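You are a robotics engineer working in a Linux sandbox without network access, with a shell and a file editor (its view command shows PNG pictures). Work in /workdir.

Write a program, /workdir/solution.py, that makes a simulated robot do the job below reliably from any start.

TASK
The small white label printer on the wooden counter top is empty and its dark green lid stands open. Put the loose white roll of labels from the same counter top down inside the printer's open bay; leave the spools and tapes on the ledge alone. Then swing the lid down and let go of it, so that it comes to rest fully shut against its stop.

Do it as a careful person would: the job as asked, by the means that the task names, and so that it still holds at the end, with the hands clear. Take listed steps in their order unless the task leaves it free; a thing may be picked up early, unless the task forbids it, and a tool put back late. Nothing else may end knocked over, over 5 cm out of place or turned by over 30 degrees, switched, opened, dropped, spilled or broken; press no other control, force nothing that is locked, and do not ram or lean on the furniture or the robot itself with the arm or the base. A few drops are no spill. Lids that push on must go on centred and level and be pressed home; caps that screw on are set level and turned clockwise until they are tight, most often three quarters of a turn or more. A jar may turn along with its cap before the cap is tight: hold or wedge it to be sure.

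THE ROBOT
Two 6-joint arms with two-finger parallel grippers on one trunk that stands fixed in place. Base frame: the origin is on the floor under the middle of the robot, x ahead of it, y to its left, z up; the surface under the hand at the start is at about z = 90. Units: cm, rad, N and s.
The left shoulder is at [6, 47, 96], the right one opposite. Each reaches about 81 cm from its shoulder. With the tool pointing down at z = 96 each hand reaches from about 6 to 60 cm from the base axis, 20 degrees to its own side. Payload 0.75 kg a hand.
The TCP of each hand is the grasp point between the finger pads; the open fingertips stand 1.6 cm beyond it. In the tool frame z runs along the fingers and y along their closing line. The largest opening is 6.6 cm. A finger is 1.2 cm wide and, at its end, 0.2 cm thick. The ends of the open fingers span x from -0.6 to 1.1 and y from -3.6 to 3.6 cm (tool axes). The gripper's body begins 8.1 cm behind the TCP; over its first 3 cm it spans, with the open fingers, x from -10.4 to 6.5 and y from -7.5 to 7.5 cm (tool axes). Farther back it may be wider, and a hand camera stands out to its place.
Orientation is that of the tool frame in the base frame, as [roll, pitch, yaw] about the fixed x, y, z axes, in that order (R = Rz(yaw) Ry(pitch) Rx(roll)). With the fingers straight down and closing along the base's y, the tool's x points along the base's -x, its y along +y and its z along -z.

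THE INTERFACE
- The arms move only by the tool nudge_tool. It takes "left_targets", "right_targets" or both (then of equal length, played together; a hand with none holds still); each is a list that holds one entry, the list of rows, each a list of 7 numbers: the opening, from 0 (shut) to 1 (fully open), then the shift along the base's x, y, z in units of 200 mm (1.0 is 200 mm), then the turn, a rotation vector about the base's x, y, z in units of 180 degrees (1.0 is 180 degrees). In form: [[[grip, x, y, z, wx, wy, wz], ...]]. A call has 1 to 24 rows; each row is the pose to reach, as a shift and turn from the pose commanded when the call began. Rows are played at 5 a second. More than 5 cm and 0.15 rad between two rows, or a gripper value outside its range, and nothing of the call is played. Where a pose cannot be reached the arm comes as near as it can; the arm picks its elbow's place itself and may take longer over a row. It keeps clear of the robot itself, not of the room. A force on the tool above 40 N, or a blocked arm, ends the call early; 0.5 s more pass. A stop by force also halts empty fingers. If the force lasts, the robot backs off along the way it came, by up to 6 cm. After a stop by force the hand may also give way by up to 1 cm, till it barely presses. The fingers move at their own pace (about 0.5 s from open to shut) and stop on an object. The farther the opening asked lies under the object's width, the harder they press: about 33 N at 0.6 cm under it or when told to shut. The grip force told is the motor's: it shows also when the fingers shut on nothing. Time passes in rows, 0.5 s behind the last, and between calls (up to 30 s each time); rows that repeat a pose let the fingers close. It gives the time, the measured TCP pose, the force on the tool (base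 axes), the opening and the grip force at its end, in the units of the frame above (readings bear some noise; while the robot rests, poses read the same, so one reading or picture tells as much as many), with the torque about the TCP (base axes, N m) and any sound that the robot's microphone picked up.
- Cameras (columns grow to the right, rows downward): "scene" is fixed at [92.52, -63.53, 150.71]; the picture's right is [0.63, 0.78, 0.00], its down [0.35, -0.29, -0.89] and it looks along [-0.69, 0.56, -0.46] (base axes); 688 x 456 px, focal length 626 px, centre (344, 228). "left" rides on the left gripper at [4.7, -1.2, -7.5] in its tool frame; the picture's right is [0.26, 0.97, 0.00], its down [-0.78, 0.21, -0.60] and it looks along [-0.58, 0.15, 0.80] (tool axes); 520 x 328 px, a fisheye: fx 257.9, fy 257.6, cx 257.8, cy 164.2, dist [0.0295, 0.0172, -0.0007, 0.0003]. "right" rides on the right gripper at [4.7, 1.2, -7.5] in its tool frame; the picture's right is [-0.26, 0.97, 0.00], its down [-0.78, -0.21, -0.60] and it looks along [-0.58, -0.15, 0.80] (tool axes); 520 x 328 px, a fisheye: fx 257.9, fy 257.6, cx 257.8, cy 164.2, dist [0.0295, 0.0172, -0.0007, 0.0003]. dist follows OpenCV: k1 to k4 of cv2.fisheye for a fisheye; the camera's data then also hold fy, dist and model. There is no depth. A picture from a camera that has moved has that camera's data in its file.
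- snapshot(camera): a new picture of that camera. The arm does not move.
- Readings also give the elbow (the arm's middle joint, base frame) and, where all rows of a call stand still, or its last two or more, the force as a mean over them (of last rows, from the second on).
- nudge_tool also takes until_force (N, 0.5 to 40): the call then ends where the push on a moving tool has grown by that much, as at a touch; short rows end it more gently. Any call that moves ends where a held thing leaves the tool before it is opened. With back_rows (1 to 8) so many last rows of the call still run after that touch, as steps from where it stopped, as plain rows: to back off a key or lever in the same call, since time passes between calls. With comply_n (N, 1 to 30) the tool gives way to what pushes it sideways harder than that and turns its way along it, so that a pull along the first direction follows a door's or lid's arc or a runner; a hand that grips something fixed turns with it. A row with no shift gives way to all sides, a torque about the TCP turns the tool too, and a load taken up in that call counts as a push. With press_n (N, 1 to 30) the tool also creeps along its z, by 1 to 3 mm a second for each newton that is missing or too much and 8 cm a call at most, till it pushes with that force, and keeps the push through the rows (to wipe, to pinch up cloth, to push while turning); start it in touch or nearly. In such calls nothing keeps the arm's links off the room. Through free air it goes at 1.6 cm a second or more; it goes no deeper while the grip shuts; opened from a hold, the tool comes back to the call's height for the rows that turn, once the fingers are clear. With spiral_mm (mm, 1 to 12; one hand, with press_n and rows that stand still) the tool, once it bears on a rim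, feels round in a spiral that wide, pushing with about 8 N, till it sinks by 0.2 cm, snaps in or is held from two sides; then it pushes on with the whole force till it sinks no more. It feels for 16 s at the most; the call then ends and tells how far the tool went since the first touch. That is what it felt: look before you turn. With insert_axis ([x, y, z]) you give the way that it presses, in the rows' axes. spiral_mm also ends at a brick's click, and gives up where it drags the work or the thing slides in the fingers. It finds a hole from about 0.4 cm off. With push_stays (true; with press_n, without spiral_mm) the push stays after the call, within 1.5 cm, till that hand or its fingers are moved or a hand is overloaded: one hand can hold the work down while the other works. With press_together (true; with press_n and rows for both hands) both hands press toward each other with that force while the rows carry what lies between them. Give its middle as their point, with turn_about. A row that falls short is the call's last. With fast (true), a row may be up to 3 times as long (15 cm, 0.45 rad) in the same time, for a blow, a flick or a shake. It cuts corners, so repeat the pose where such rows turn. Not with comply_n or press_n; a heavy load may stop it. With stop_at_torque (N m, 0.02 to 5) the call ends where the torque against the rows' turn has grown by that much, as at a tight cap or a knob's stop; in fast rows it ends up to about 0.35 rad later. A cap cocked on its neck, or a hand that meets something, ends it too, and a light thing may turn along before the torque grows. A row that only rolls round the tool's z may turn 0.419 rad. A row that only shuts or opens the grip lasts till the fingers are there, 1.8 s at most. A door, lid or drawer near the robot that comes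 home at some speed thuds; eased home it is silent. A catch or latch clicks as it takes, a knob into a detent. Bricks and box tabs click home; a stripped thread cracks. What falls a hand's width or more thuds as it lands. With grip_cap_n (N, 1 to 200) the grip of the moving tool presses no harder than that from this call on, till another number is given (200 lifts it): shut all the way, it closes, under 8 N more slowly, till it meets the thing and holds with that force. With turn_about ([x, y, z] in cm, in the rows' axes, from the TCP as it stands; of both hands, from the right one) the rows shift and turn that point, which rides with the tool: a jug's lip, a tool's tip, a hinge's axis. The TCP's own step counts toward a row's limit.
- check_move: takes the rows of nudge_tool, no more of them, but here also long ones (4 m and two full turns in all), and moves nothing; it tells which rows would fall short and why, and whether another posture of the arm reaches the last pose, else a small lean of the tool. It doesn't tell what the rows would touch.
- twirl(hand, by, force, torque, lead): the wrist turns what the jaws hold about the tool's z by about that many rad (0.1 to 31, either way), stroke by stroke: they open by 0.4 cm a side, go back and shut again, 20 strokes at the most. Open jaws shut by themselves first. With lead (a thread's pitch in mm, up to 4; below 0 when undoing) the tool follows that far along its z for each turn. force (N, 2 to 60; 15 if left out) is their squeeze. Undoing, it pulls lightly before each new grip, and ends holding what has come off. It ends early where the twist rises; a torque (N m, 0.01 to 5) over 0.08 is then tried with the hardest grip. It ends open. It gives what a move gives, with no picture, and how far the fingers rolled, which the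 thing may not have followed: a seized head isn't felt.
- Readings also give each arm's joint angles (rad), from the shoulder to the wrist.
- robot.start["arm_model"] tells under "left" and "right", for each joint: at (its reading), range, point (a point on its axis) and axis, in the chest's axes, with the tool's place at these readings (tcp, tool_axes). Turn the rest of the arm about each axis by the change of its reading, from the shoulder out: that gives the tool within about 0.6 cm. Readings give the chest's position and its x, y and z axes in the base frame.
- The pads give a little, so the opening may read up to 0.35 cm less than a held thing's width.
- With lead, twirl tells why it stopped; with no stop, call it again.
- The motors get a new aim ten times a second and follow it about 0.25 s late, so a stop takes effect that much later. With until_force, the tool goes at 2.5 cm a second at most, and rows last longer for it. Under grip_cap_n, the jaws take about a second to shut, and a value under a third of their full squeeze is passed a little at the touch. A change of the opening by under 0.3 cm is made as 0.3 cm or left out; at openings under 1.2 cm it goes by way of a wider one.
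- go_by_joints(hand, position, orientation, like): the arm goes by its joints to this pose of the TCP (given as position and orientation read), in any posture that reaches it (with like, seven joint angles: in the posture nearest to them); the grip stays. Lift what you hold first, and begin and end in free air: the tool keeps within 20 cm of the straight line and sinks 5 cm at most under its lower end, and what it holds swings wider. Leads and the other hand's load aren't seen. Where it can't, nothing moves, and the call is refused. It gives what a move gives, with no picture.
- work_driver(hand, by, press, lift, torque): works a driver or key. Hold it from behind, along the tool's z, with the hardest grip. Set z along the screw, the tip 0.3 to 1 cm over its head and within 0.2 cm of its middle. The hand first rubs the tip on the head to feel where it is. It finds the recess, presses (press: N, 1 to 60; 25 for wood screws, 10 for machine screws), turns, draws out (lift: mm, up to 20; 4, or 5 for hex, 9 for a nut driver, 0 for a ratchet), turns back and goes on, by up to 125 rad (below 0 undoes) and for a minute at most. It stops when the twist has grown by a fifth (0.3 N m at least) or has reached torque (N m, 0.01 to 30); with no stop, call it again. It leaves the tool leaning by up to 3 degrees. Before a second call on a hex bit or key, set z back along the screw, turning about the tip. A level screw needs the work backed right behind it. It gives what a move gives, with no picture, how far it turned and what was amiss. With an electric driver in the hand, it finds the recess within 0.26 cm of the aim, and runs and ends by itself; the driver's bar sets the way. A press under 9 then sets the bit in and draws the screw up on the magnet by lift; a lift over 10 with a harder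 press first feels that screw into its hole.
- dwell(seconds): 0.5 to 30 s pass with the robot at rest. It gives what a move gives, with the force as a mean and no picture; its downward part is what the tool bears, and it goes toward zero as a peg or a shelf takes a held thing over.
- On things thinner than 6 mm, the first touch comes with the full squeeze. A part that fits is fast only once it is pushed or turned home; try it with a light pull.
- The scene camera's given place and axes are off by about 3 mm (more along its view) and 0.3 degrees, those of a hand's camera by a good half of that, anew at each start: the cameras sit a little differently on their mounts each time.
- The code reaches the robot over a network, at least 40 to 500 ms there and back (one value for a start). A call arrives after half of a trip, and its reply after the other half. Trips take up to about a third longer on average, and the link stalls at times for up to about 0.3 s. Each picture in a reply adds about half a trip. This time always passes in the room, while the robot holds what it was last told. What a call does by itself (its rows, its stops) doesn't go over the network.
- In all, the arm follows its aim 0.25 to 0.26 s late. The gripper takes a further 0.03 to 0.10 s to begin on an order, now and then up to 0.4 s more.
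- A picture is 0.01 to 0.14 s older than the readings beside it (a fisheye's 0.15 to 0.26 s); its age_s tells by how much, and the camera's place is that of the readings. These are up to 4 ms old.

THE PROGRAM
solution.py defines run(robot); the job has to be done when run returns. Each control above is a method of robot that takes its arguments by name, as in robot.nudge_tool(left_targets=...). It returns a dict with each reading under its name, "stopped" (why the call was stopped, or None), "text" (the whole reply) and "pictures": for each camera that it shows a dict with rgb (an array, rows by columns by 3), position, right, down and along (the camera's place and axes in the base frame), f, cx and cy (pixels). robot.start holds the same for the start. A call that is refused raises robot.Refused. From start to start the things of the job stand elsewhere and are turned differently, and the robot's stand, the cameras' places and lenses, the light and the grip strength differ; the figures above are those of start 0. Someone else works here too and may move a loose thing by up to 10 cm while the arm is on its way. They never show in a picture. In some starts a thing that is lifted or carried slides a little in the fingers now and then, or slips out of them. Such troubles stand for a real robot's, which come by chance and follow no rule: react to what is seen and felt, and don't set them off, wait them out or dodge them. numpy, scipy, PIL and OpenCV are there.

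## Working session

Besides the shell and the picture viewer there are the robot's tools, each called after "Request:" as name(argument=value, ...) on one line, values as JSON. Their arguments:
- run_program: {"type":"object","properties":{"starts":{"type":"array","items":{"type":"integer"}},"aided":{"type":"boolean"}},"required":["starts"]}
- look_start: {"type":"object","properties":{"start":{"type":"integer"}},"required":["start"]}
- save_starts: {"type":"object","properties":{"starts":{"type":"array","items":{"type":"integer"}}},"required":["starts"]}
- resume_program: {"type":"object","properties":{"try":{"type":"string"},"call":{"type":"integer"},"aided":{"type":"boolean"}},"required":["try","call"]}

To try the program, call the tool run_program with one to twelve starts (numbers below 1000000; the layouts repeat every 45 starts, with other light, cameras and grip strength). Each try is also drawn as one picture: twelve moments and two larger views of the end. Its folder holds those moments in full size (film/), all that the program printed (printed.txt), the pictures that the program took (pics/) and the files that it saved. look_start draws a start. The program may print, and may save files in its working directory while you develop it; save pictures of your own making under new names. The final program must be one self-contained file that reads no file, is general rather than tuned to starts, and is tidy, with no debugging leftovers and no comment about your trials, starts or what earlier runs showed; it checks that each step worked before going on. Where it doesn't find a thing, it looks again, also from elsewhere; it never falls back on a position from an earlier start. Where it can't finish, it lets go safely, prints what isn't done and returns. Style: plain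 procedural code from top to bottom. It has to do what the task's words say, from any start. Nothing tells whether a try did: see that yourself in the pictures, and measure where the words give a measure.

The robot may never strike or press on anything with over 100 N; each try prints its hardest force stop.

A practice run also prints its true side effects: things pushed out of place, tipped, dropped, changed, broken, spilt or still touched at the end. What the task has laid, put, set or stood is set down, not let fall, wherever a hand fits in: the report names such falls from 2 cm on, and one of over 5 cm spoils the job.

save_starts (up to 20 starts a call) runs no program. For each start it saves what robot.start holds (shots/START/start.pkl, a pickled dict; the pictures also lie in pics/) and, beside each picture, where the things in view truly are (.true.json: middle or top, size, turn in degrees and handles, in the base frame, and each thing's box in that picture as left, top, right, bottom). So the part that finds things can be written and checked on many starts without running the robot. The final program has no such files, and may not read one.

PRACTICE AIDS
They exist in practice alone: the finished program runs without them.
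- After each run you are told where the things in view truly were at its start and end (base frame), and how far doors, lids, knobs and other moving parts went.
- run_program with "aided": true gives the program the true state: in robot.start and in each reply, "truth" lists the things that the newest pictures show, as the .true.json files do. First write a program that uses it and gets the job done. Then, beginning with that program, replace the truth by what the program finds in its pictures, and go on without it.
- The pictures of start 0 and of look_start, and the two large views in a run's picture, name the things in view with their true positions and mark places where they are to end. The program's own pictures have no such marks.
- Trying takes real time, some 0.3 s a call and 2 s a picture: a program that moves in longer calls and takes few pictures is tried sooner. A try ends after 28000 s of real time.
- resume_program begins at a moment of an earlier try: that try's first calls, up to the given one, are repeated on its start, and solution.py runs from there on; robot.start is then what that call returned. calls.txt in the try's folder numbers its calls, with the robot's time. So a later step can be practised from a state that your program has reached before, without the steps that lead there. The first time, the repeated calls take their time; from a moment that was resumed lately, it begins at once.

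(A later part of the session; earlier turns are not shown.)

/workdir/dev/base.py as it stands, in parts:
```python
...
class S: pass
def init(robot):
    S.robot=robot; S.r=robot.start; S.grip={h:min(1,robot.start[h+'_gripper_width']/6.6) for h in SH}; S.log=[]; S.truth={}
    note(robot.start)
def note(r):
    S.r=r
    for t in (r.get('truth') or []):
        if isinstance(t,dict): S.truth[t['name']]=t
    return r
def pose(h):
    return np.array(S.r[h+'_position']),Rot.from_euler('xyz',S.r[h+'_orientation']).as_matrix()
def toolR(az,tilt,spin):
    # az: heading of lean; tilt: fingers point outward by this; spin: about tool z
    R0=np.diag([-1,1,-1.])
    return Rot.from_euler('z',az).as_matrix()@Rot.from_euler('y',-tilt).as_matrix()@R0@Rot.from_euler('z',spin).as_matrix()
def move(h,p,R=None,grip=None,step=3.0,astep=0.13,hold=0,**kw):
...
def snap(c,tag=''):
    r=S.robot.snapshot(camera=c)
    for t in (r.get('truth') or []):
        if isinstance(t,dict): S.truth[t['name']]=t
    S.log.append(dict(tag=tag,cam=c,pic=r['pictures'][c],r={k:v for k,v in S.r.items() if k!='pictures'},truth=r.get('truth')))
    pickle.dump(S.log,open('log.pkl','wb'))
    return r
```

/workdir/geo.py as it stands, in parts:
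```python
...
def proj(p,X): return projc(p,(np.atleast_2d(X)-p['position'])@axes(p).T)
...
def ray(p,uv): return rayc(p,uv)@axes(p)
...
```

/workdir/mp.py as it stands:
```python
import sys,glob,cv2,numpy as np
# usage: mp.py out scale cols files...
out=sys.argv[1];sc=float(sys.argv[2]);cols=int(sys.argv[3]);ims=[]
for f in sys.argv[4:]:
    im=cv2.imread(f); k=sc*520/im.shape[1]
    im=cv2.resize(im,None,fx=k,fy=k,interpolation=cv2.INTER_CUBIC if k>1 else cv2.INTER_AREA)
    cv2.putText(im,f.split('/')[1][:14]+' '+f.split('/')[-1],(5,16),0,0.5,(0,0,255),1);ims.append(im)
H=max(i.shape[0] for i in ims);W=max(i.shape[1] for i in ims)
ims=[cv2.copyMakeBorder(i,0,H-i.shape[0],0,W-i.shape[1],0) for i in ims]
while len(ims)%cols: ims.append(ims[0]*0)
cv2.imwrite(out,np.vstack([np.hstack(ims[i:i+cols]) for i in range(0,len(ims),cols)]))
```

View /workdir/z.png

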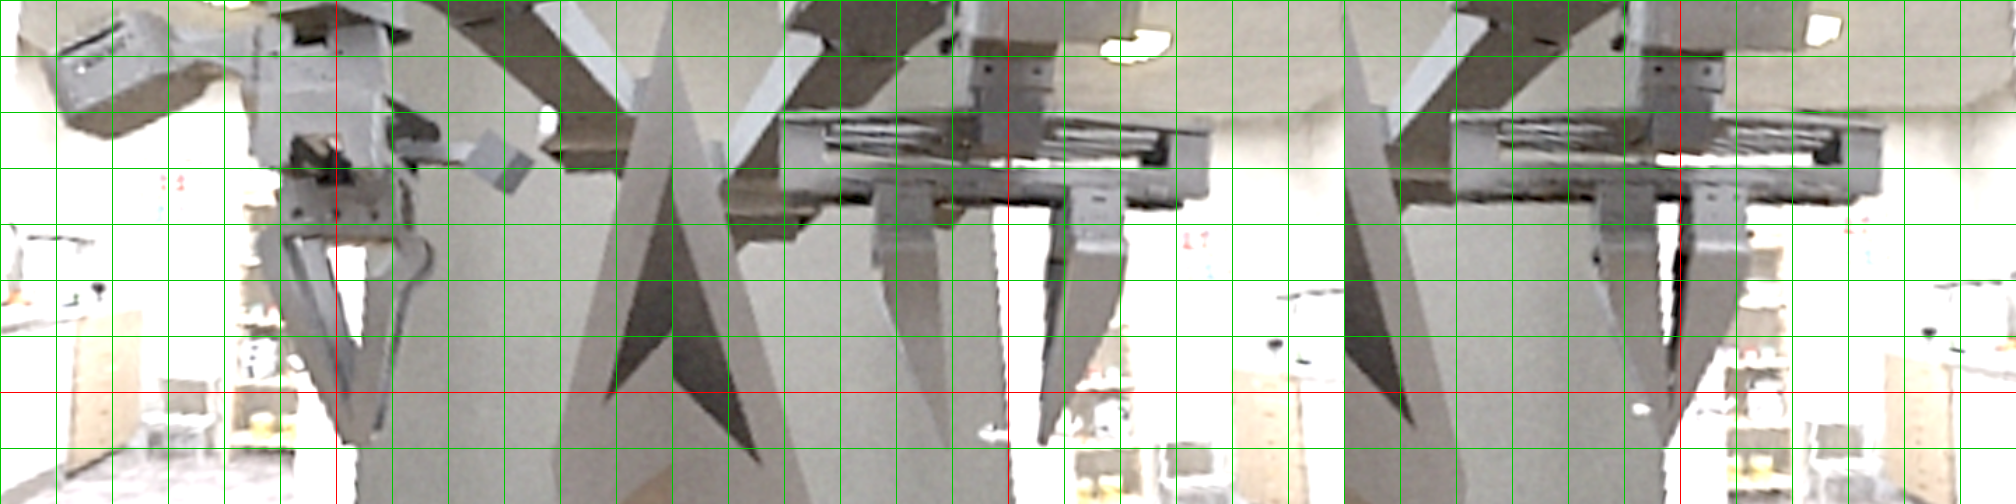

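```bash
cd /workdir; cat > dev/vis0.py <<'E'
from scipy.optimize import least_squares
from scipy.ndimage import map_coordinates, gaussian_filter1d
def circ(c,n,r,a):
    u=np.cross(n,[1,0,0.]);u/=np.linalg.norm(u);v=np.cross(n,u)
    return c+np.multiply.outer(r,np.cos(a))[...,None]*u+np.multiply.outer(r,np.sin(a))[...,None]*v
def samp(im,uv): return map_coordinates(im,[uv[...,1],uv[...,0]],order=1,mode='nearest')
def find_hole(p,c0,span=5):
    g=p['rgb'].astype(np.float32)[...,:2].mean(2)
    a=np.arange(-span-4,span+4,0.1);X,Y=np.meshgrid(a+c0[0],a+c0[1])
    uv=proj(p,np.c_[X.ravel(),Y.ravel(),np.full(X.size,c0[2])]).reshape(X.shape+(2,)).astype(np.float32)
    im=cv2.remap(g,uv[...,0],uv[...,1],cv2.INTER_LINEAR)
    k=np.arange(-30,31)*.1;r=np.hypot(*np.meshgrid(k,k))
    K=((r>1.6)&(r<2.6))/((r>1.6)&(r<2.6)).sum()-(r<1.0)/(r<1.0).sum()
    s=cv2.filter2D(im,-1,K);s[:40]=s[-40:]=0;s[:,:40]=s[:,-40:]=0
    i=np.unravel_index(s.argmax(),s.shape)
    return np.array([X[i],Y[i],c0[2]])
def fit_roll(p,c,RH=1.28):
    im=p['rgb'].astype(np.float32);g=im[...,:2].mean(2)
    x=np.r_[c,0,0];a=np.arange(48)*2*np.pi/48
    def nn(x): n=np.array([x[3],x[4],1]);return n/np.linalg.norm(n)
    for w in (0.7,0.4,0.25):
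        rays=[];rad=[]
        for r0,sg in ((RH,1),(3.6,-1)):
            rs=r0+np.linspace(-w,w,41)*(1 if sg>0 else 1.5)
            P=circ(x[:3],nn(x),rs,a);uv=proj(p,P.reshape(-1,3)).reshape(len(rs),len(a),2)
            v=samp(g if sg>0 else im[...,1:].mean(2),uv);d=sg*gaussian_filter1d(v,1.5,axis=0,order=1,mode='nearest')
            j=d.argmax(0);k=np.arange(len(a));q=uv[j,k]
            ok=(d[j,k]>0.7)&(j>0)&(j<40)&(q[:,1]>2)&(q[:,1]<325)&((v[-1]>170) if sg>0 else (v[-1]>80))
            rays.append(ray(p,q[ok]));rad+=[r0]*ok.sum()
        D=np.vstack(rays);rad=np.array(rad)
        def res(x):
            n=nn(x);t=((x[:3]-p['position'])@n)/(D@n)
            return np.r_[np.linalg.norm(p['position']+t[:,None]*D-x[:3],axis=1)-rad,x[3:]*0.1]
        s=least_squares(res,x,loss='cauchy',f_scale=0.04);x=s.x
    e=res(x)[:-2]
    print('   roll fit',x[:3],np.degrees(x[3:]),'in',(abs(e)<.06).sum(),len(e),'hole res',np.median(e[rad<2]).round(3))
    return x[:3],nn(x)
E
python3 - <<'E'
exec(open('/workdir/geo.py').read());exec(open('/workdir/dev/vis0.py').read())
L=pickle.load(open('/workdir/runs/004_start0/log.pkl','rb'))
for e in L:
    if e['cam']=='left':
        p=e['pic'];c=find_hole(p,[45.2,18,95.5]);print(c);fit_roll(p,c)
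# finger tip corners by triangulation over openings
E
cat > dev/e2.py <<'E'
def look(h,c):
    p=snap(h)['pictures'][h]
    return fit_roll(p,find_hole(p,c,3))
def run(robot):
    init(robot)
    c=np.array(S.truth['label roll']['centre'])+[0,0,2.75]
    az=np.arctan2(c[1]-47,c[0]-6)
    R=toolR(az,0,0);h='left'
    move(h,c+[0,0,10],R,grip=0.65)
    c,n=look(h,c)
    def tgt(z): return c+R[:,1]*2.1-R[:,0]*0.4+[0,0,z]
    move(h,tgt(3.5),R);move(h,tgt(3.5),R)
    c,n=look(h,c)
    move(h,tgt(2.2),R);move(h,tgt(2.2),R)
    c,n=look(h,c)
    move(h,tgt(0.2),R,step=0.5)
    c,n=look(h,c)
    move(h,pose(h)[0],grip=0,hold=3)
    c,n=look(h,c);snap('scene');print(S.truth['label roll'])
    move(h,pose(h)[0]+[0,0,4],step=1)
    look(h,c+[0,0,4]);snap('scene');print(S.truth['label roll'])
    robot.dwell(seconds=10)
    look(h,c+[0,0,4]);snap('scene');print(S.truth['label roll'])
    for t in (0.5,-0.3,0):
        move(h,pose(h)[0]+[0,0,1],toolR(az,t,0))
        snap(h);snap('scene');print(S.truth['label roll'])
    move(h,tgt(0.2),R,step=0.5)
    move(h,pose(h)[0],grip=0.6,hold=3)
    move(h,pose(h)[0]+[0,0,5]);snap('scene');print(S.truth['label roll'])
    # lid
    move(h,[35,30,115])
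    h='right'
    pv=np.array(S.truth['label printer lid']['pivot'])
    R=toolR(0.8,1.0,0)
    move(h,[45,-15,120],R,grip=0)
    def arc(a,r=11.): a=np.radians(a);return pv+[-r*np.cos(a),-3,r*np.sin(a)]
    move(h,arc(115)+[0,0,7],R);move(h,arc(115),R);snap(h);snap('scene')
    for a in (105,95,85,75,65,50,35):
        r=move(h,arc(a),R,step=0.7);snap('scene');print(a,S.truth['label printer lid']['now'],[l for l in r['text'].split('\n') if 'ound' in l])
    snap(h)
    move(h,pose(h)[0]+[0,0,10],R);snap('scene')
E
cat dev/base.py geo.py dev/vis0.py dev/e2.py > solution.py
```

```text
[44.6 17.9 95.5]
   roll fit [44.79 17.86 95.65] [ 0.63 -0.9 ] in 82 93 hole res -0.029
[44.7 18.1 95.5]
   roll fit [45.01 18.   95.45] [-0.98 -1.63] in 73 82 hole res -0.001
[44.7 18.1 95.5]
   roll fit [44.98 17.98 95.5 ] [-1.45 -0.8 ] in 59 66 hole res -0.0
```

Request:
run_program(starts=[0], aided=true)

```text
start 0: the program ran to its end; ended at 55 s after 55 calls; force stops 0; side effects: none; picture: runs/005_start0/film.png
truly, at the start (base frame, cm): label roll middle [45.2, 18.0, 92.7], turned 162.0 degrees; label roll bay top [48.2, -3.0, 91.3], turned -90.0 degrees; label printer lid middle [55.0, -3.0, 105.4], turned to 97.9 degrees (shut 0.0, open 100.0); expired card middle [36.0, -49.0, 90.0], turned -78.0 degrees; impulse sealer power switch middle [45.5, -62.0, 92.5], slid to -0.0 (shut 0.0, open 1.4); sealer arm middle [61.3, -64.0, 105.3], turned to -0.0 degrees (shut 0.0, open 24.0); scale on button middle [55.0, 27.8, 93.1], slid to -0.0 (shut 0.0, open 0.2); length of twine middle [31.8, -13.9, 90.2]; impulse sealer middle [62.0, -64.0, 95.5], turned -90.0 degrees; card sleeve middle [42.8, -79.0, 90.1], turned -87.0 degrees; tape lever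 middle [72.0, -43.3, 107.0], turned to -0.0 degrees (shut 0.0, open 65.0); label button middle [39.8, -7.1, 98.1], slid to -0.0 (shut 0.0, open 0.2)
truly, at the end (base frame, cm): label roll middle [44.6, 17.5, 92.7], turned 162.0 degrees; label roll bay top [48.3, -3.0, 91.3], turned -90.0 degrees; label printer lid middle [48.9, -3.0, 102.0], turned to 28.0 degrees (shut 0.0, open 100.0); label button middle [39.8, -7.1, 98.1], slid to -0.0 (shut 0.0, open 0.2); label printer middle [43.3, -3.0, 94.4], turned -90.0 degrees; length of twine middle [31.8, -13.9, 90.2]; scale on button middle [55.0, 27.8, 93.1], slid to -0.0 (shut 0.0, open 0.2); scale tare button middle [55.0, 14.2, 93.1], slid to -0.0 (shut 0.0, open 0.2); label printer cord middle [69.1, -7.4, 92.0]; water pot middle [66.0, -25.6, 93.9], turned 90.0 degrees; label printer plug middle [75.1, -13.0, 92.1], turned 91.0 degrees; postal scale middle [65.6, 21.0, 91.4], turned -90.0 degrees; scale pan middle [67.5, 21.0, 94.4], slid to 0.01 (shut 0.0, open 1.3); gummed tape dispenser middle [68.0, -31.5, 99.5], turned -90.0 degrees
truly, parts that move: label printer lid turns from 0 (shut) to 100 (open) degrees: 97.9 at the start, 28 to 97.9 on the way, 28 at the end; impulse sealer power switch slides from 0 (shut) to 14 (open) mm: -0 at the start, -0 to -0 on the way, -0 at the end; sealer arm turns from 0 (shut) to 24 (open) degrees: -0 at the start, -0 to -0 on the way, -0 at the end; scale on button slides from 0 (shut) to 2 (open) mm: -0 at the start, -0 to -0 on the way, -0 at the end; tape lever turns from 0 (shut) to 65 (open) degrees: -0 at the start, -0 to -0 on the way, -0 at the end; label button slides from 0 (shut) to 2 (open) mm: -0 at the start, -0 to -0 on the way, -0 at the end; scale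 tare button slides from 0 (shut) to 2 (open) mm: -0 at the start, -0 to -0 on the way, -0 at the end; scale pan slides from 0 (shut) to 13 (open) mm: 0.1 at the start, 0.1 to 0.1 on the way, 0.1 at the end
02.3]}
t=26.8 left at [ 46.48  19.58 102.46] err [0.07 0.18 1.3 ] aerr [-1.27 -1.77 -0.05] F [-24.5, 17.8, -12.8] w 2.46 33.1
{'name': 'label roll', 'centre': [44.3, 18.3, 99.4], 'size': [7.2, 7.2, 5.5], 'yaw': 162.0, 'tilt': 15, 'foot_top_z': [95.6, 103.3]}
t=28.4 left at [ 46.57  19.32 101.87] err [ 0.09 -0.26 -1.59] aerr [ 1.51  1.88 -0.04] F [23.2, -16.8, 5.9] w 2.46 33.0
{'name': 'label roll', 'centre': [44.9, 17.5, 98.9], 'size': [7.2, 7.2, 5.5], 'yaw': 162.0, 'tilt': 2, 'foot_top_z': [96.0, 101.8]}
t=31.9 left at [46.01 19.53 95.79] err [-0.16  0.31  0.08] aerr [-0.18 -0.08 -0.04] F [22.0, -13.5, 1.1] w 2.46 33.4
t=33.3 left at [45.97 19.52 96.04] err [-0.04 -0.01  0.25] aerr [-0.31 -0.41  0.11] F [17.0, -12.8, 2.9] w 3.96 0.0
t=34.3 left at [ 45.96  19.48 100.49] err [-0.01 -0.04 -0.55] aerr [ 0.15  0.39 -0.06] F [-1.9, -0.2, -8.5] w 3.96 0.0
{'name': 'label roll', 'centre': [44.6, 17.5, 92.7], 'size': [7.2, 7.2, 5.5], 'yaw': 162.0, 'tilt': 0, 'foot_top_z': [90.0, 95.5]}
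t=36.6 left at [ 35.46  29.57 116.14] err [ 0.46 -0.43  1.14] aerr [-0.57 -0.58  0.06] F [-1.6, -0.1, -9.6] w 3.96 0.0
t=39.6 right at [ 44.8  -15.36 119.42] err [-0.2  -0.36 -0.58] aerr [-0.49  0.81 -0.4 ] F [-11.3, -7.6, -8.8] w 0.0 26.2
t=41.4 right at [ 59.14  -5.44 116.03] err [ 0.09  0.56 -0.24] aerr [ 0.28 -0.04  0.59] F [-23.3, -16.8, -14.0] w 0.0 25.5
t=42.6 right at [ 59.1   -5.85 111.32] err [0.05 0.15 2.05] aerr [ 2.32 -1.65 -0.58] F [18.0, 13.2, 18.8] w 0.0 25.4
t=44.3 right at [ 57.01  -5.88 111.31] err [-0.24  0.12  1.38] aerr [ 1.25 -0.86 -0.01] F [9.8, 8.8, 19.6] w 0.0 25.8
105 85.4 []
t=45.6 right at [ 55.06  -5.86 110.32] err [-0.3   0.14  0.06] aerr [-0.13  0.28  0.44] F [8.2, 8.6, 23.1] w 0.0 25.9
95 71.2 []
t=47.0 right at [ 53.39  -5.86 109.58] err [-0.05  0.14 -0.68] aerr [-0.58  0.72  0.32] F [5.7, 8.3, 19.2] w 0.0 25.3
85 62.6 []
t=48.4 right at [ 52.    -6.48 107.74] err [ 0.45 -0.48 -2.19] aerr [-2.39  1.15 -0.15] F [3.6, 3.6, 6.1] w 0.0 25.6
75 47.4 []
t=49.9 right at [ 50.32  -5.99 107.  ] err [ 0.57  0.01 -2.27] aerr [-1.78  1.12 -0.38] F [16.9, 13.8, 3.3] w 0.0 26.3
65 39.7 []
t=51.6 right at [ 47.32  -6.04 107.94] err [-0.01 -0.04  0.21] aerr [-0.12 -0.12  0.11] F [14.2, 13.2, 3.1] w 0.0 25.7
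50 39.7 []
t=53.4 right at [ 45.39  -6.14 105.9 ] err [ 0.   -0.14  0.29] aerr [ 0.41 -0.16  0.02] F [14.2, 11.9, 1.9] w 0.0 25.8
35 28.1 []
t=55.1 right at [ 45.54  -5.93 115.28] err [ 0.15  0.21 -0.62] aerr [-0.2   0.04 -0.2 ] F [-0.2, -0.4, -8.1] w 0.0 25.9
```

```bash
cd /workdir; head -32 runs/005_start0/printed.txt | cut -c1-170; ls runs/005_start0/pics/*left.png; python3 mp.py z.png 1.0 3 $(ls runs/005_start0/pics/*left.png | sed -n '4,9p') $(ls runs/005_start0/pics/*scene.png | sed -n '3p;5p;12p')
```

```text
t=3.0 left at [ 45.05  18.29 105.08] err [-0.15  0.29 -0.37] aerr [0.16 0.16 0.19] F [-20.1, 13.8, -11.3] w 4.3 0.1
   roll fit [45.06 17.83 95.48] [-0.65 -1.62] in 85 94 hole res -0.012
t=4.3 left at [46.6  18.87 99.59] err [-0.03 -0.41  0.61] aerr [-0.24 -0.18 -0.21] F [3.6, -3.8, 7.3] w 4.3 0.1
t=5.1 left at [46.67 19.28 98.56] err [ 0.04  0.   -0.42] aerr [-0.04  0.1  -0.21] F [7.2, -5.5, 7.1] w 4.3 0.1
   roll fit [44.9  18.14 95.4 ] [-0.69 -0.98] in 69 72 hole res 0.009
t=6.1 left at [46.5  19.63 97.08] err [ 0.03  0.04 -0.52] aerr [ 0.53  0.46 -0.04] F [11.7, -8.0, 6.8] w 4.3 0.0
t=6.9 left at [46.51 19.67 97.  ] err [ 0.04  0.08 -0.6 ] aerr [0.55 0.59 0.19] F [6.9, -5.2, 0.3] w 4.3 0.0
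   roll fit [44.79 18.03 95.45] [-0.86 -1.26] in 60 67 hole res 0.008
t=8.2 left at [46.48 19.64 95.77] err [0.12 0.16 0.12] aerr [0.05 0.11 0.19] F [18.6, -11.0, 7.2] w 4.3 0.0
   roll fit [44.77 18.03 95.46] [-0.74 -1.42] in 50 58 hole res 0.001
t=10.0 left at [46.5  19.67 95.76] err [ 0.02  0.03 -0.01] aerr [ 0.02 -0.16 -0.  ] F [14.0, -9.1, 3.9] w 2.46 33.0
   roll fit [44.6  17.77 95.51] [-1.5  -0.42] in 36 45 hole res 0.002
{'name': 'label roll', 'centre': [45.1, 17.7, 92.8], 'size': [7.2, 7.2, 5.5], 'yaw': 162.0, 'tilt': 1, 'foot_top_z': [90.0, 95.6]}
t=11.7 left at [46.32 19.68 98.33] err [-0.18  0.01 -1.43] aerr [0.62 1.04 0.  ] F [-2.6, 2.0, -11.1] w 2.46 33.4
   roll fit [44.44 17.81 98.08] [ 0.8  -1.83] in 38 50 hole res 0.012
{'name': 'label roll', 'centre': [44.8, 17.8, 95.5], 'size': [7.2, 7.2, 5.5], 'yaw': 162.0, 'tilt': 1, 'foot_top_z': [92.6, 98.3]}
   roll fit [44.5  17.71 98.63] [ 0.24 -1.64] in 38 50 hole res 0.013
{'name': 'label roll', 'centre': [44.9, 17.7, 96.0], 'size': [7.2, 7.2, 5.5], 'yaw': 162.0, 'tilt': 1, 'foot_top_z': [93.1, 98.8]}
t=24.5 left at [ 46.41  19.4  100.16] err [ 0.09 -0.28  0.83] aerr [-0.29 -0.36 -0.34] F [14.9, -11.9, 1.0] w 2.46 32.8
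{'name': 'label roll', 'centre': [46.3, 16.7, 97.7], 'size': [7.2, 7.2, 5.5], 'yaw': 165.0, 'tilt': 29, 'foot_top_z': [93.0, 102.3]}
t=26.8 left at [ 46.48  19.58 102.46] err [0.07 0.18 1.3 ] aerr [-1.27 -1.77 -0.05] F [-24.5, 17.8, -12.8] w 2.46 33.1
{'name': 'label roll', 'centre': [44.3, 18.3, 99.4], 'size': [7.2, 7.2, 5.5], 'yaw': 162.0, 'tilt': 15, 'foot_top_z': [95.6, 103.3]}
t=28.4 left at [ 46.57  19.32 101.87] err [ 0.09 -0.26 -1.59] aerr [ 1.51  1.88 -0.04] F [23.2, -16.8, 5.9] w 2.46 33.0
{'name': 'label roll', 'centre': [44.9, 17.5, 98.9], 'size': [7.2, 7.2, 5.5], 'yaw': 162.0, 'tilt': 2, 'foot_top_z': [96.0, 101.8]}
t=31.9 left at [46.01 19.53 95.79] err [-0.16  0.31  0.08] aerr [-0.18 -0.08 -0.04] F [22.0, -13.5, 1.1] w 2.46 33.4
t=33.3 left at [45.97 19.52 96.04] err [-0.04 -0.01  0.25] aerr [-0.31 -0.41  0.11] F [17.0, -12.8, 2.9] w 3.96 0.0
t=34.3 left at [ 45.96  19.48 100.49] err [-0.01 -0.04 -0.55] aerr [ 0.15  0.39 -0.06] F [-1.9, -0.2, -8.5] w 3.96 0.0
{'name': 'label roll', 'centre': [44.6, 17.5, 92.7], 'size': [7.2, 7.2, 5.5], 'yaw': 162.0, 'tilt': 0, 'foot_top_z': [90.0, 95.5]}
t=36.6 left at [ 35.46  29.57 116.14] err [ 0.46 -0.43  1.14] aerr [-0.57 -0.58  0.06] F [-1.6, -0.1, -9.6] w 3.96 0.0
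t=39.6 right at [ 44.8  -15.36 119.42] err [-0.2  -0.36 -0.58] aerr [-0.49  0.81 -0.4 ] F [-11.3, -7.6, -8.8] w 0.0 26.2
t=41.4 right at [ 59.14  -5.44 116.03] err [ 0.09  0.56 -0.24] aerr [ 0.28 -0.04  0.59] F [-23.3, -16.8, -14.0] w 0.0 25.5
t=42.6 right at [ 59.1   -5.85 111.32] err [0.05 0.15 2.05] aerr [ 2.32 -1.65 -0.58] F [18.0, 13.2, 18.8] w 0.0 25.4
runs/005_start0/pics/000_left.png
runs/005_start0/pics/002_left.png
runs/005_start0/pics/006_left.png
runs/005_start0/pics/009_left.png
runs/005_start0/pics/011_left.png
runs/005_start0/pics/013_left.png
runs/005_start0/pics/016_left.png
runs/005_start0/pics/020_left.png
runs/005_start0/pics/023_left.png
runs/005_start0/pics/026_left.png
runs/005_start0/pics/029_left.png
```

View /workdir/z.png

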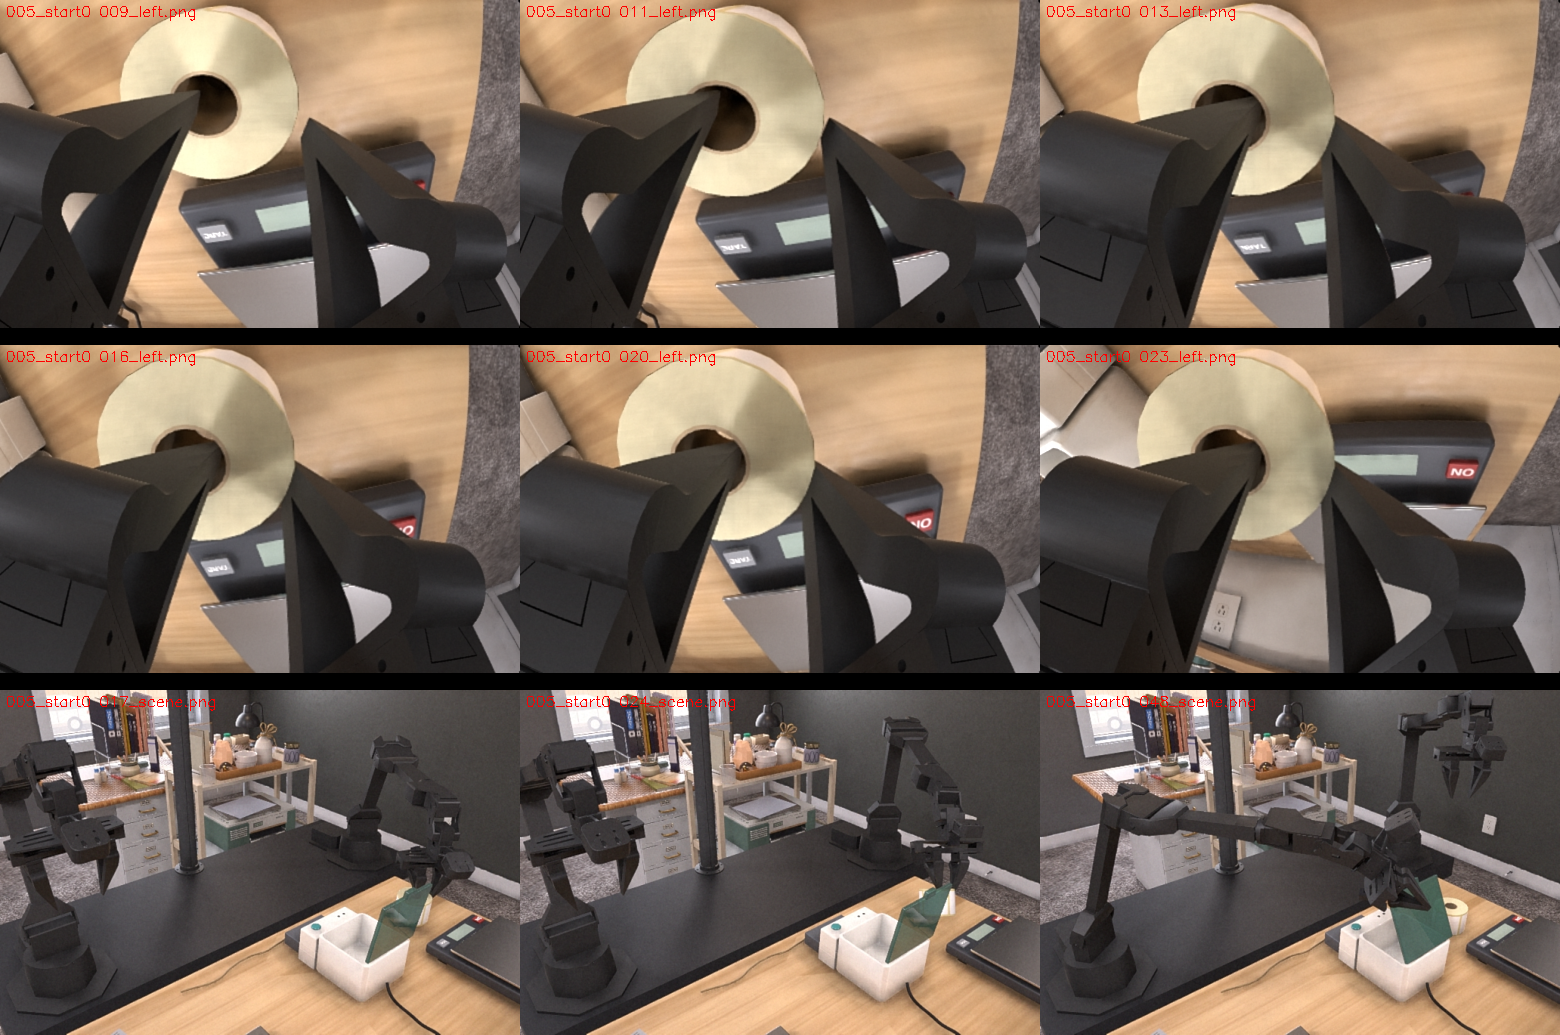

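```bash
cd /workdir
cat > dev/kin.py <<'E'
def fk(m,q):
    T=np.array(m['tcp'],float);R=np.array(m['tool_axes']).T
    u,_,v=np.linalg.svd(R);R=u@v
    for i in range(6,-1,-1):
        a=np.array(m['axis'][i]);
        if not a.any(): continue
        Q=Rot.from_rotvec(a/np.linalg.norm(a)*(q[i]-m['at'][i])).as_matrix();p=np.array(m['point'][i])
        T=p+Q@(T-p);R=Q@R
    return T+[0,0,96],R
def ik(m,p,R,q0):
    from scipy.optimize import least_squares
    def f(q):
        T,Q=fk(m,q);return np.r_[T-p,20*Rot.from_matrix(Q@R.T).as_rotvec(),1e-3*(q-q0)]
    return least_squares(f,q0).x
E
cat > dev/e3.py <<'E'
def run(robot):
    init(robot)
    h='left';m=robot.start['arm_model'][h]
    C=list(pose(h));rec=[]
    def go(p,R,n=None,dw=3):
        d=np.asarray(p,float)-C[0];w=Rot.from_matrix(R@C[1].T).as_rotvec()
        n=n or int(max(1,np.ceil(np.linalg.norm(d)/3),np.ceil(np.linalg.norm(w)/.13)))
        rows=[[1.0,*map(float,d*(i+1)/n/20),*map(float,w*(i+1)/n/np.pi)] for i in range(n)]
        r=note(robot.nudge_tool(left_targets=[rows]));C[0]=np.asarray(p,float);C[1]=R
        if r['stopped']: print(r['stopped'])
        for k in range(dw+1):
            q=np.array(r[h+'_joint angles']);qc=ik(m,C[0],C[1],q)
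            if k in (0,1,dw): print(C[0] if k==0 else ' '*19,(pose(h)[0]-C[0]),np.round(np.delete(q-qc,2)*1000).astype(int),np.delete(q,2) if k==0 else '',r[h+'_wrist_force'])
            if k<dw: r=note(robot.dwell(seconds=[0.5,1,4][k]))
    b=np.array(S.truth['label printer lid']['pivot'])-[6.2,0,3.3]
    az=np.arctan2(b[1]-47,b[0]-6);a=np.array([np.cos(az),np.sin(az),0])
    z=np.array([0,0,1.])
    go(b-a*22+z*20,toolR(az,0.0,0));snap(h)
    go(b-a*16+z*14,toolR(az,0.2,0));snap(h)
    go(b-a*10+z*12,toolR(az,0.4,0));snap(h)
    go(b-a*10+z*8,toolR(az,0.4,0),8);snap(h)
    go(b-a*10+z*8.5,toolR(az,0.4,0),2)
    go(b-a*10+z*9.5,toolR(az,0.4,0),2)
    go(b-a*10+z*11.5,toolR(az,0.4,0),2)
    go(b-a*10+z*11,toolR(az,0.4,0),2)
    go(b-a*10+z*10,toolR(az,0.4,0),2)
    go(b-a*4+z*9,toolR(az,0.55,0));snap(h)
    go(b-a*14+z*9,toolR(az,0.0,0));snap(h)
    go(b-a*14+z*20,toolR(az,0.0,0),dw=0)
    go(b-a*14+z*20,toolR(0,0.0,0),dw=0);snap(h)
    go(b-a*20+z*20,toolR(az,0.0,0),dw=0);snap(h)
E
cat dev/base.py geo.py dev/kin.py dev/e3.py > solution.py
```

```text
(no output)
```

Request:
run_program(starts=[1,5], aided=true)

```text
start 1: the program ran to its end; ended at 106 s after 55 calls; force stops 0; side effects: none; picture: runs/006_start1/film.png
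truly, at the start (base frame, cm): label roll middle [43.5, 18.5, 92.7], turned -177.0 degrees; label roll bay top [48.2, 2.0, 91.3], turned -90.0 degrees; label printer lid middle [55.0, 2.0, 105.4], turned to 97.9 degrees (shut 0.0, open 100.0); expired card middle [36.0, -44.0, 90.0], turned -78.0 degrees; impulse sealer power switch middle [45.5, -57.0, 92.5], slid to -0.0 (shut 0.0, open 1.4); sealer arm middle [61.3, -59.0, 105.3], turned to -0.0 degrees (shut 0.0, open 24.0); scale on button middle [55.0, 32.8, 93.1], slid to -0.0 (shut 0.0, open 0.2); card sleeve middle [42.8, -74.0, 90.1], turned -87.0 degrees; impulse sealer middle [62.0, -59.0, 95.5], turned -90.0 degrees; scale tare button middle [55.0, 19.2, 93.1], slid to -0.0 (shut 0.0, open 0.2); tape lever middle [72.0, -38.3, 107.0], turned to -0.0 degrees (shut 0.0, open 65.0)
truly, at the end (base frame, cm): label roll middle [43.5, 18.5, 92.7], turned -177.0 degrees; label roll bay top [48.2, 2.0, 91.3], turned -90.0 degrees; label printer lid middle [55.0, 2.0, 105.4], turned to 97.9 degrees (shut 0.0, open 100.0); label button middle [39.8, -2.1, 98.1], slid to -0.0 (shut 0.0, open 0.2); label printer middle [43.3, 2.0, 94.4], turned -90.0 degrees; expired card middle [36.0, -44.0, 90.0], turned -78.0 degrees; scale tare button middle [55.0, 19.2, 93.1], slid to -0.0 (shut 0.0, open 0.2); impulse sealer power switch middle [45.5, -57.0, 92.5], slid to -0.0 (shut 0.0, open 1.4); scale on button middle [55.0, 32.8, 93.1], slid to -0.0 (shut 0.0, open 0.2); length of twine middle [31.8, -8.9, 90.2]; sealer arm middle [61.3, -59.0, 105.3], turned to -0.0 degrees (shut 0.0, open 24.0); top card drawer middle [50.2, 12.5, 78.3], slid to 0.0 (shut 0.0, open 39.0); postal scale middle [65.6, 26.0, 91.4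], turned -90.0 degrees; scale pan middle [67.5, 26.0, 94.4], slid to 0.01 (shut 0.0, open 1.3); card sleeve middle [42.8, -74.0, 90.1], turned -87.0 degrees; impulse sealer middle [62.0, -59.0, 95.5], turned -90.0 degrees
truly, parts that move: label printer lid turns from 0 (shut) to 100 (open) degrees: 97.9 at the start, 97.9 to 97.9 on the way, 97.9 at the end; impulse sealer power switch slides from 0 (shut) to 14 (open) mm: -0 at the start, -0 to -0 on the way, -0 at the end; sealer arm turns from 0 (shut) to 24 (open) degrees: -0 at the start, -0 to -0 on the way, -0 at the end; scale on button slides from 0 (shut) to 2 (open) mm: -0 at the start, -0 to -0 on the way, -0 at the end; scale tare button slides from 0 (shut) to 2 (open) mm: -0 at the start, -0 to -0 on the way, -0 at the end; tape lever turns from 0 (shut) to 65 (open) degrees: -0 at the start, -0 to -0 on the way, -0 at the end; label button slides from 0 (shut) to 2 (open) mm: -0 at the start, -0 to -0 on the way, -0 at the end; scale pan slides from 0 (shut) to 13 (open) mm: 0.1 at the start, 0.1 to 0.1 on the way, 0.1 at the end
      [-0.12  0.02 -0.4 ] [ 3  1 10 -3 -6  4]  [2.9, -3.1, 5.8]
                    [-0.16 -0.   -0.51] [ 3  2 13 -3 -8  4]  [2.0, -0.4, 3.3]
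[ 41.36   9.29 104.5 ] [-0.18  0.03 -0.79] [  3   2  21  -3 -12   4] [ 0.82  0.28  1.33 -0.    1.15  0.  ] [-8.5, 9.5, -7.1]
                    [-0.17  0.03 -0.76] [  3   2  20  -3 -12   4]  [-8.3, 8.6, -5.7]
                    [-0.13  0.02 -0.68] [  3   2  16  -3 -10   4]  [-4.4, 5.2, -2.8]
[ 41.36   9.29 105.5 ] [-0.15  0.02 -0.79] [  3   2  20  -3 -12   4] [ 0.82  0.28  1.29 -0.    1.18  0.  ] [-8.7, 9.3, -7.9]
                    [-0.15  0.02 -0.76] [  3   2  18  -3 -11   4]  [-7.7, 7.9, -6.3]
                    [-0.09  0.02 -0.67] [  3   4  14  -3 -11   4]  [-5.0, 4.6, -3.2]
[ 41.36   9.29 107.5 ] [-0.09  0.04 -0.58] [  3  -2  19  -3 -12   4] [ 0.82  0.28  1.22 -0.    1.25  0.  ] [-11.0, 11.3, -8.0]
                    [-0.1   0.03 -0.48] [ 3  0 16 -3 -8  4]  [-9.9, 11.0, -8.9]
                    [-0.06 -0.01 -0.42] [ 3  0 11 -3 -8  4]  [-7.2, 6.5, -3.5]
[ 41.36   9.29 107.  ] [-0.06 -0.01 -0.31] [ 3  4  5 -3 -2  4] [ 0.82  0.28  1.22 -0.    1.24  0.  ] [4.6, -3.8, 7.0]
                    [-0.07 -0.01 -0.35] [ 3  4  5 -3 -2  4]  [4.1, -2.6, 5.8]
                    [-0.08 -0.02 -0.5 ] [ 3  4  9 -3 -4  4]  [0.5, -0.9, 2.8]
[ 41.36   9.29 106.  ] [-0.05 -0.07 -0.4 ] [ 3  6  4 -3 -1  4] [ 0.82  0.28  1.26 -0.    1.21  0.  ] [4.8, -5.0, 6.6]
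                    [-0.06 -0.07 -0.44] [ 3  6  4 -3 -3  4]  [4.8, -4.0, 6.2]
                    [-0.07 -0.08 -0.57] [ 5  6  8 -5 -5  4]  [2.5, -2.7, 3.9]
[ 45.46   4.92 105.  ] [-0.31  0.1  -0.55] [ 3 -1 14 -3  1  4] [ 0.82  0.4   1.16 -0.    1.05  0.  ] [-11.2, 10.8, -3.8]
                    [-0.24  0.04 -0.51] [ 3 -1 14 -3 -4  4]  [-8.2, 7.4, -0.3]
                    [-0.16  0.03 -0.54] [ 3  1 13 -3 -6  4]  [-6.2, 5.4, 0.4]
[ 38.62  12.21 105.  ] [-0.21  0.01 -0.15] [  3  -7  18   2 -10   4] [0.82 0.43 1.01 0.   1.7  0.  ] [-14.5, 15.4, -8.8]
                    [-0.21  0.01 -0.14] [ 3 -5 15  2 -8  4]  [-9.3, 11.3, -4.8]
                    [-0.18 -0.01 -0.16] [ 3 -4 13  2 -6  4]  [-6.9, 7.6, -2.4]
[ 38.62  12.21 116.  ] [-0.08 -0.11 -2.69] [  3  13  61   2 -33   6] [0.82 0.68 0.26 0.   2.2  0.01] [-5.4, 7.4, -4.2]
[ 38.62  12.21 116.  ] [ 0.16 -0.21 -3.78] [  5  13 104 -10 -52  -5] [ 0.82  0.68  0.3  -0.01  2.19  0.81] [9.1, -9.2, 5.6]
[ 34.52  16.59 116.  ] [ 0.17 -0.44 -3.81] [   5  -21  168   -2 -117    8] [ 0.82  0.29  0.98 -0.    1.91  0.01] [15.0, -16.5, 12.2]

start 5: the program ran to its end; ended at 114 s after 55 calls; force stops 0; side effects: none; picture: runs/006_start5/film.png
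truly, at the start (base frame, cm): label roll middle [39.5, 27.5, 92.7], turned 31.0 degrees; label printer lid middle [60.0, 2.0, 105.4], turned to 97.9 degrees (shut 0.0, open 100.0); expired card middle [41.0, -44.0, 90.0], turned -78.0 degrees; impulse sealer power switch middle [50.5, -57.0, 92.5], slid to -0.0 (shut 0.0, open 1.4); sealer arm middle [66.3, -59.0, 105.3], turned to -0.0 degrees (shut 0.0, open 24.0); scale on button middle [60.0, 32.8, 93.1], slid to -0.0 (shut 0.0, open 0.2); card sleeve middle [47.8, -74.0, 90.1], turned -87.0 degrees
truly, at the end (base frame, cm): label roll middle [39.5, 27.5, 92.7], turned 31.0 degrees; label printer lid middle [60.0, 2.0, 105.4], turned to 97.9 degrees (shut 0.0, open 100.0); label button middle [44.8, -2.1, 98.1], slid to -0.0 (shut 0.0, open 0.2); label printer middle [48.3, 2.0, 94.4], turned -90.0 degrees; scale tare button middle [60.0, 19.2, 93.1], slid to -0.0 (shut 0.0, open 0.2); expired card middle [41.0, -44.0, 90.0], turned -78.0 degrees; length of twine middle [36.8, -8.9, 90.2]; scale on button middle [60.0, 32.8, 93.1], slid to -0.0 (shut 0.0, open 0.2); impulse sealer power switch middle [50.5, -57.0, 92.5], slid to -0.0 (shut 0.0, open 1.4); top card drawer middle [55.2, 12.5, 78.3], slid to 0.0 (shut 0.0, open 39.0); postal scale middle [70.6, 26.0, 91.4], turned -90.0 degrees; scale pan middle [72.5, 26.0, 94.4], slid to 0.01 (shut 0.0, open 1.3); sealer arm middle [66.3, -59.0, 105.3], turned to -0.0 degrees (shut 0.0, open 24.0); card sleeve middle [47.8, -74.0, 90.1], turned -87.0 degrees; label printer cord middle [74.1, -2.4, 92.0]; second card drawer middle [55.2, 12.5, 65.4], slid to 0.0 (shut 0.0, open 39.0)
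truly, parts that move: label printer lid turns from 0 (shut) to 100 (open) degrees: 97.9 at the start, 97.9 to 97.9 on the way, 97.9 at the end; impulse sealer power switch slides from 0 (shut) to 14 (open) mm: -0 at the start, -0 to -0 on the way, -0 at the end; sealer arm turns from 0 (shut) to 24 (open) degrees: -0 at the start, -0 to -0 on the way, -0 at the end; scale on button slides from 0 (shut) to 2 (open) mm: -0 at the start, -0 to -0 on the way, -0 at the end; label button slides from 0 (shut) to 2 (open) mm: -0 at the start, -0 to -0 on the way, -0 at the end; scale tare button slides from 0 (shut) to 2 (open) mm: -0 at the start, -0 to -0 on the way, -0 at the end; top card drawer slides from 0 (shut) to 390 (open) mm: 0 at the start, 0 to 0 on the way, 0 at the end; scale pan slides from 0 (shut) to 13 (open) mm: 0.1 at the start, 0.1 to 0.1 on the way, 0.1 at the end
 0 -7 -1]  [10.9, -8.9, 6.2]
                    [ 0.02 -0.01 -1.18] [ 1 14 14  0 -7 -1]  [5.7, -5.5, 3.4]
[ 45.96   8.9  104.5 ] [-0.09  0.05 -1.56] [  1  13  27   0 -14  -1] [ 0.76  0.43  1.12  0.    1.22 -0.  ] [-9.8, 10.3, -9.1]
                    [-0.06  0.04 -1.49] [  1  13  25   0 -14  -1]  [-8.1, 7.6, -7.1]
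                    [-0.01  0.02 -1.31] [  1  11  20   0 -12  -1]  [-4.3, 2.9, -3.3]
[ 45.96   8.9  105.5 ] [-0.11  0.07 -1.49] [ -1   7  31   0 -17  -1] [ 0.76  0.42  1.09  0.    1.25 -0.  ] [-9.9, 10.4, -10.0]
                    [-0.09  0.05 -1.36] [  1   7  28   0 -15  -1]  [-9.4, 9.9, -8.5]
                    [-0.04 -0.02 -1.18] [  1   7  22   0 -13  -1]  [-4.3, 4.1, -3.9]
[ 45.96   8.9  107.5 ] [-0.18  0.12 -1.05] [  1  -4  39   0 -19   1] [0.76 0.42 1.01 0.   1.32 0.  ] [-14.0, 13.2, -10.7]
                    [-0.19  0.13 -1.02] [  1  -4  35   0 -17   1]  [-13.7, 12.5, -9.6]
                    [-0.12  0.09 -0.9 ] [  1  -2  32   0 -17   1]  [-6.2, 6.2, -5.0]
[ 45.96   8.9  107.  ] [-0.01 -0.02 -0.39] [ 1  1 10  0 -7  1] [0.76 0.43 1.   0.   1.32 0.  ] [7.8, -6.1, 8.2]
                    [-0.01 -0.02 -0.44] [ 1  1 12  0 -9  1]  [5.8, -5.8, 7.5]
                    [-0.02 -0.   -0.62] [-1  3 16  0 -9  1]  [2.2, -1.9, 4.3]
[ 45.96   8.9  106.  ] [ 0.04 -0.06 -0.77] [-1  7 11  0 -7  1] [0.76 0.43 1.05 0.   1.28 0.  ] [9.6, -9.0, 9.2]
                    [ 0.03 -0.05 -0.8 ] [-1  7 11  0 -8  1]  [8.3, -7.9, 6.6]
                    [-0.   -0.01 -0.93] [-1  7 14  0 -8  1]  [3.6, -4.1, 3.5]
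[ 50.3    4.76 105.  ] [-0.4   0.35 -0.75] [  1 -14  44  -3 -11   1] [ 0.76  0.55  0.93 -0.    1.14  0.  ] [-17.4, 18.1, -9.3]
                    [-0.28  0.23 -0.7 ] [  1 -10  39  -3 -15   1]  [-18.2, 18.2, -7.3]
                    [-0.21  0.14 -0.63] [  1  -9  34  -3 -16   1]  [-11.4, 10.1, -4.4]
[ 43.07  11.66 105.  ] [-0.13  0.01 -0.53] [  1 -14  42   0 -27   3] [0.76 0.61 0.72 0.   1.82 0.  ] [-18.4, 16.7, -10.1]
                    [-0.14  0.01 -0.53] [  1  -9  34   0 -18   3]  [-21.0, 20.1, -12.6]
                    [-0.09 -0.02 -0.49] [  1  -7  28   0 -18   3]  [-12.1, 10.7, -5.1]
[ 43.07  11.66 116.  ] [-0.2   0.08 -7.56] [  1  78  82   0 -44   3] [0.76 0.77 0.28 0.   2.1  0.  ] [-10.7, 9.8, -5.2]
[ 43.07  11.66 116.  ] [ 0.    0.12 -8.39] [  3 100  66 -11 -32  -5] [ 0.76  0.79  0.26 -0.01  2.11  0.76] [-3.7, 4.1, -4.4]
[ 38.72  15.8  116.  ] [ 0.19 -0.22 -8.68] [   1 -187  637    0 -418    8] [0.76 0.38 1.   0.   1.79 0.01] [19.8, -18.6, 11.0]
```

```bash
cd /workdir; python3 mp.py z.png 1.2 3 $(ls runs/006_start1/pics/*left.png | sed -n '2,7p') $(ls runs/007_start5/pics/*left.png runs/006_start5/pics/*left.png 2>/dev/null| sed -n '2p;3p;7p')
```

```text
(no output)
```

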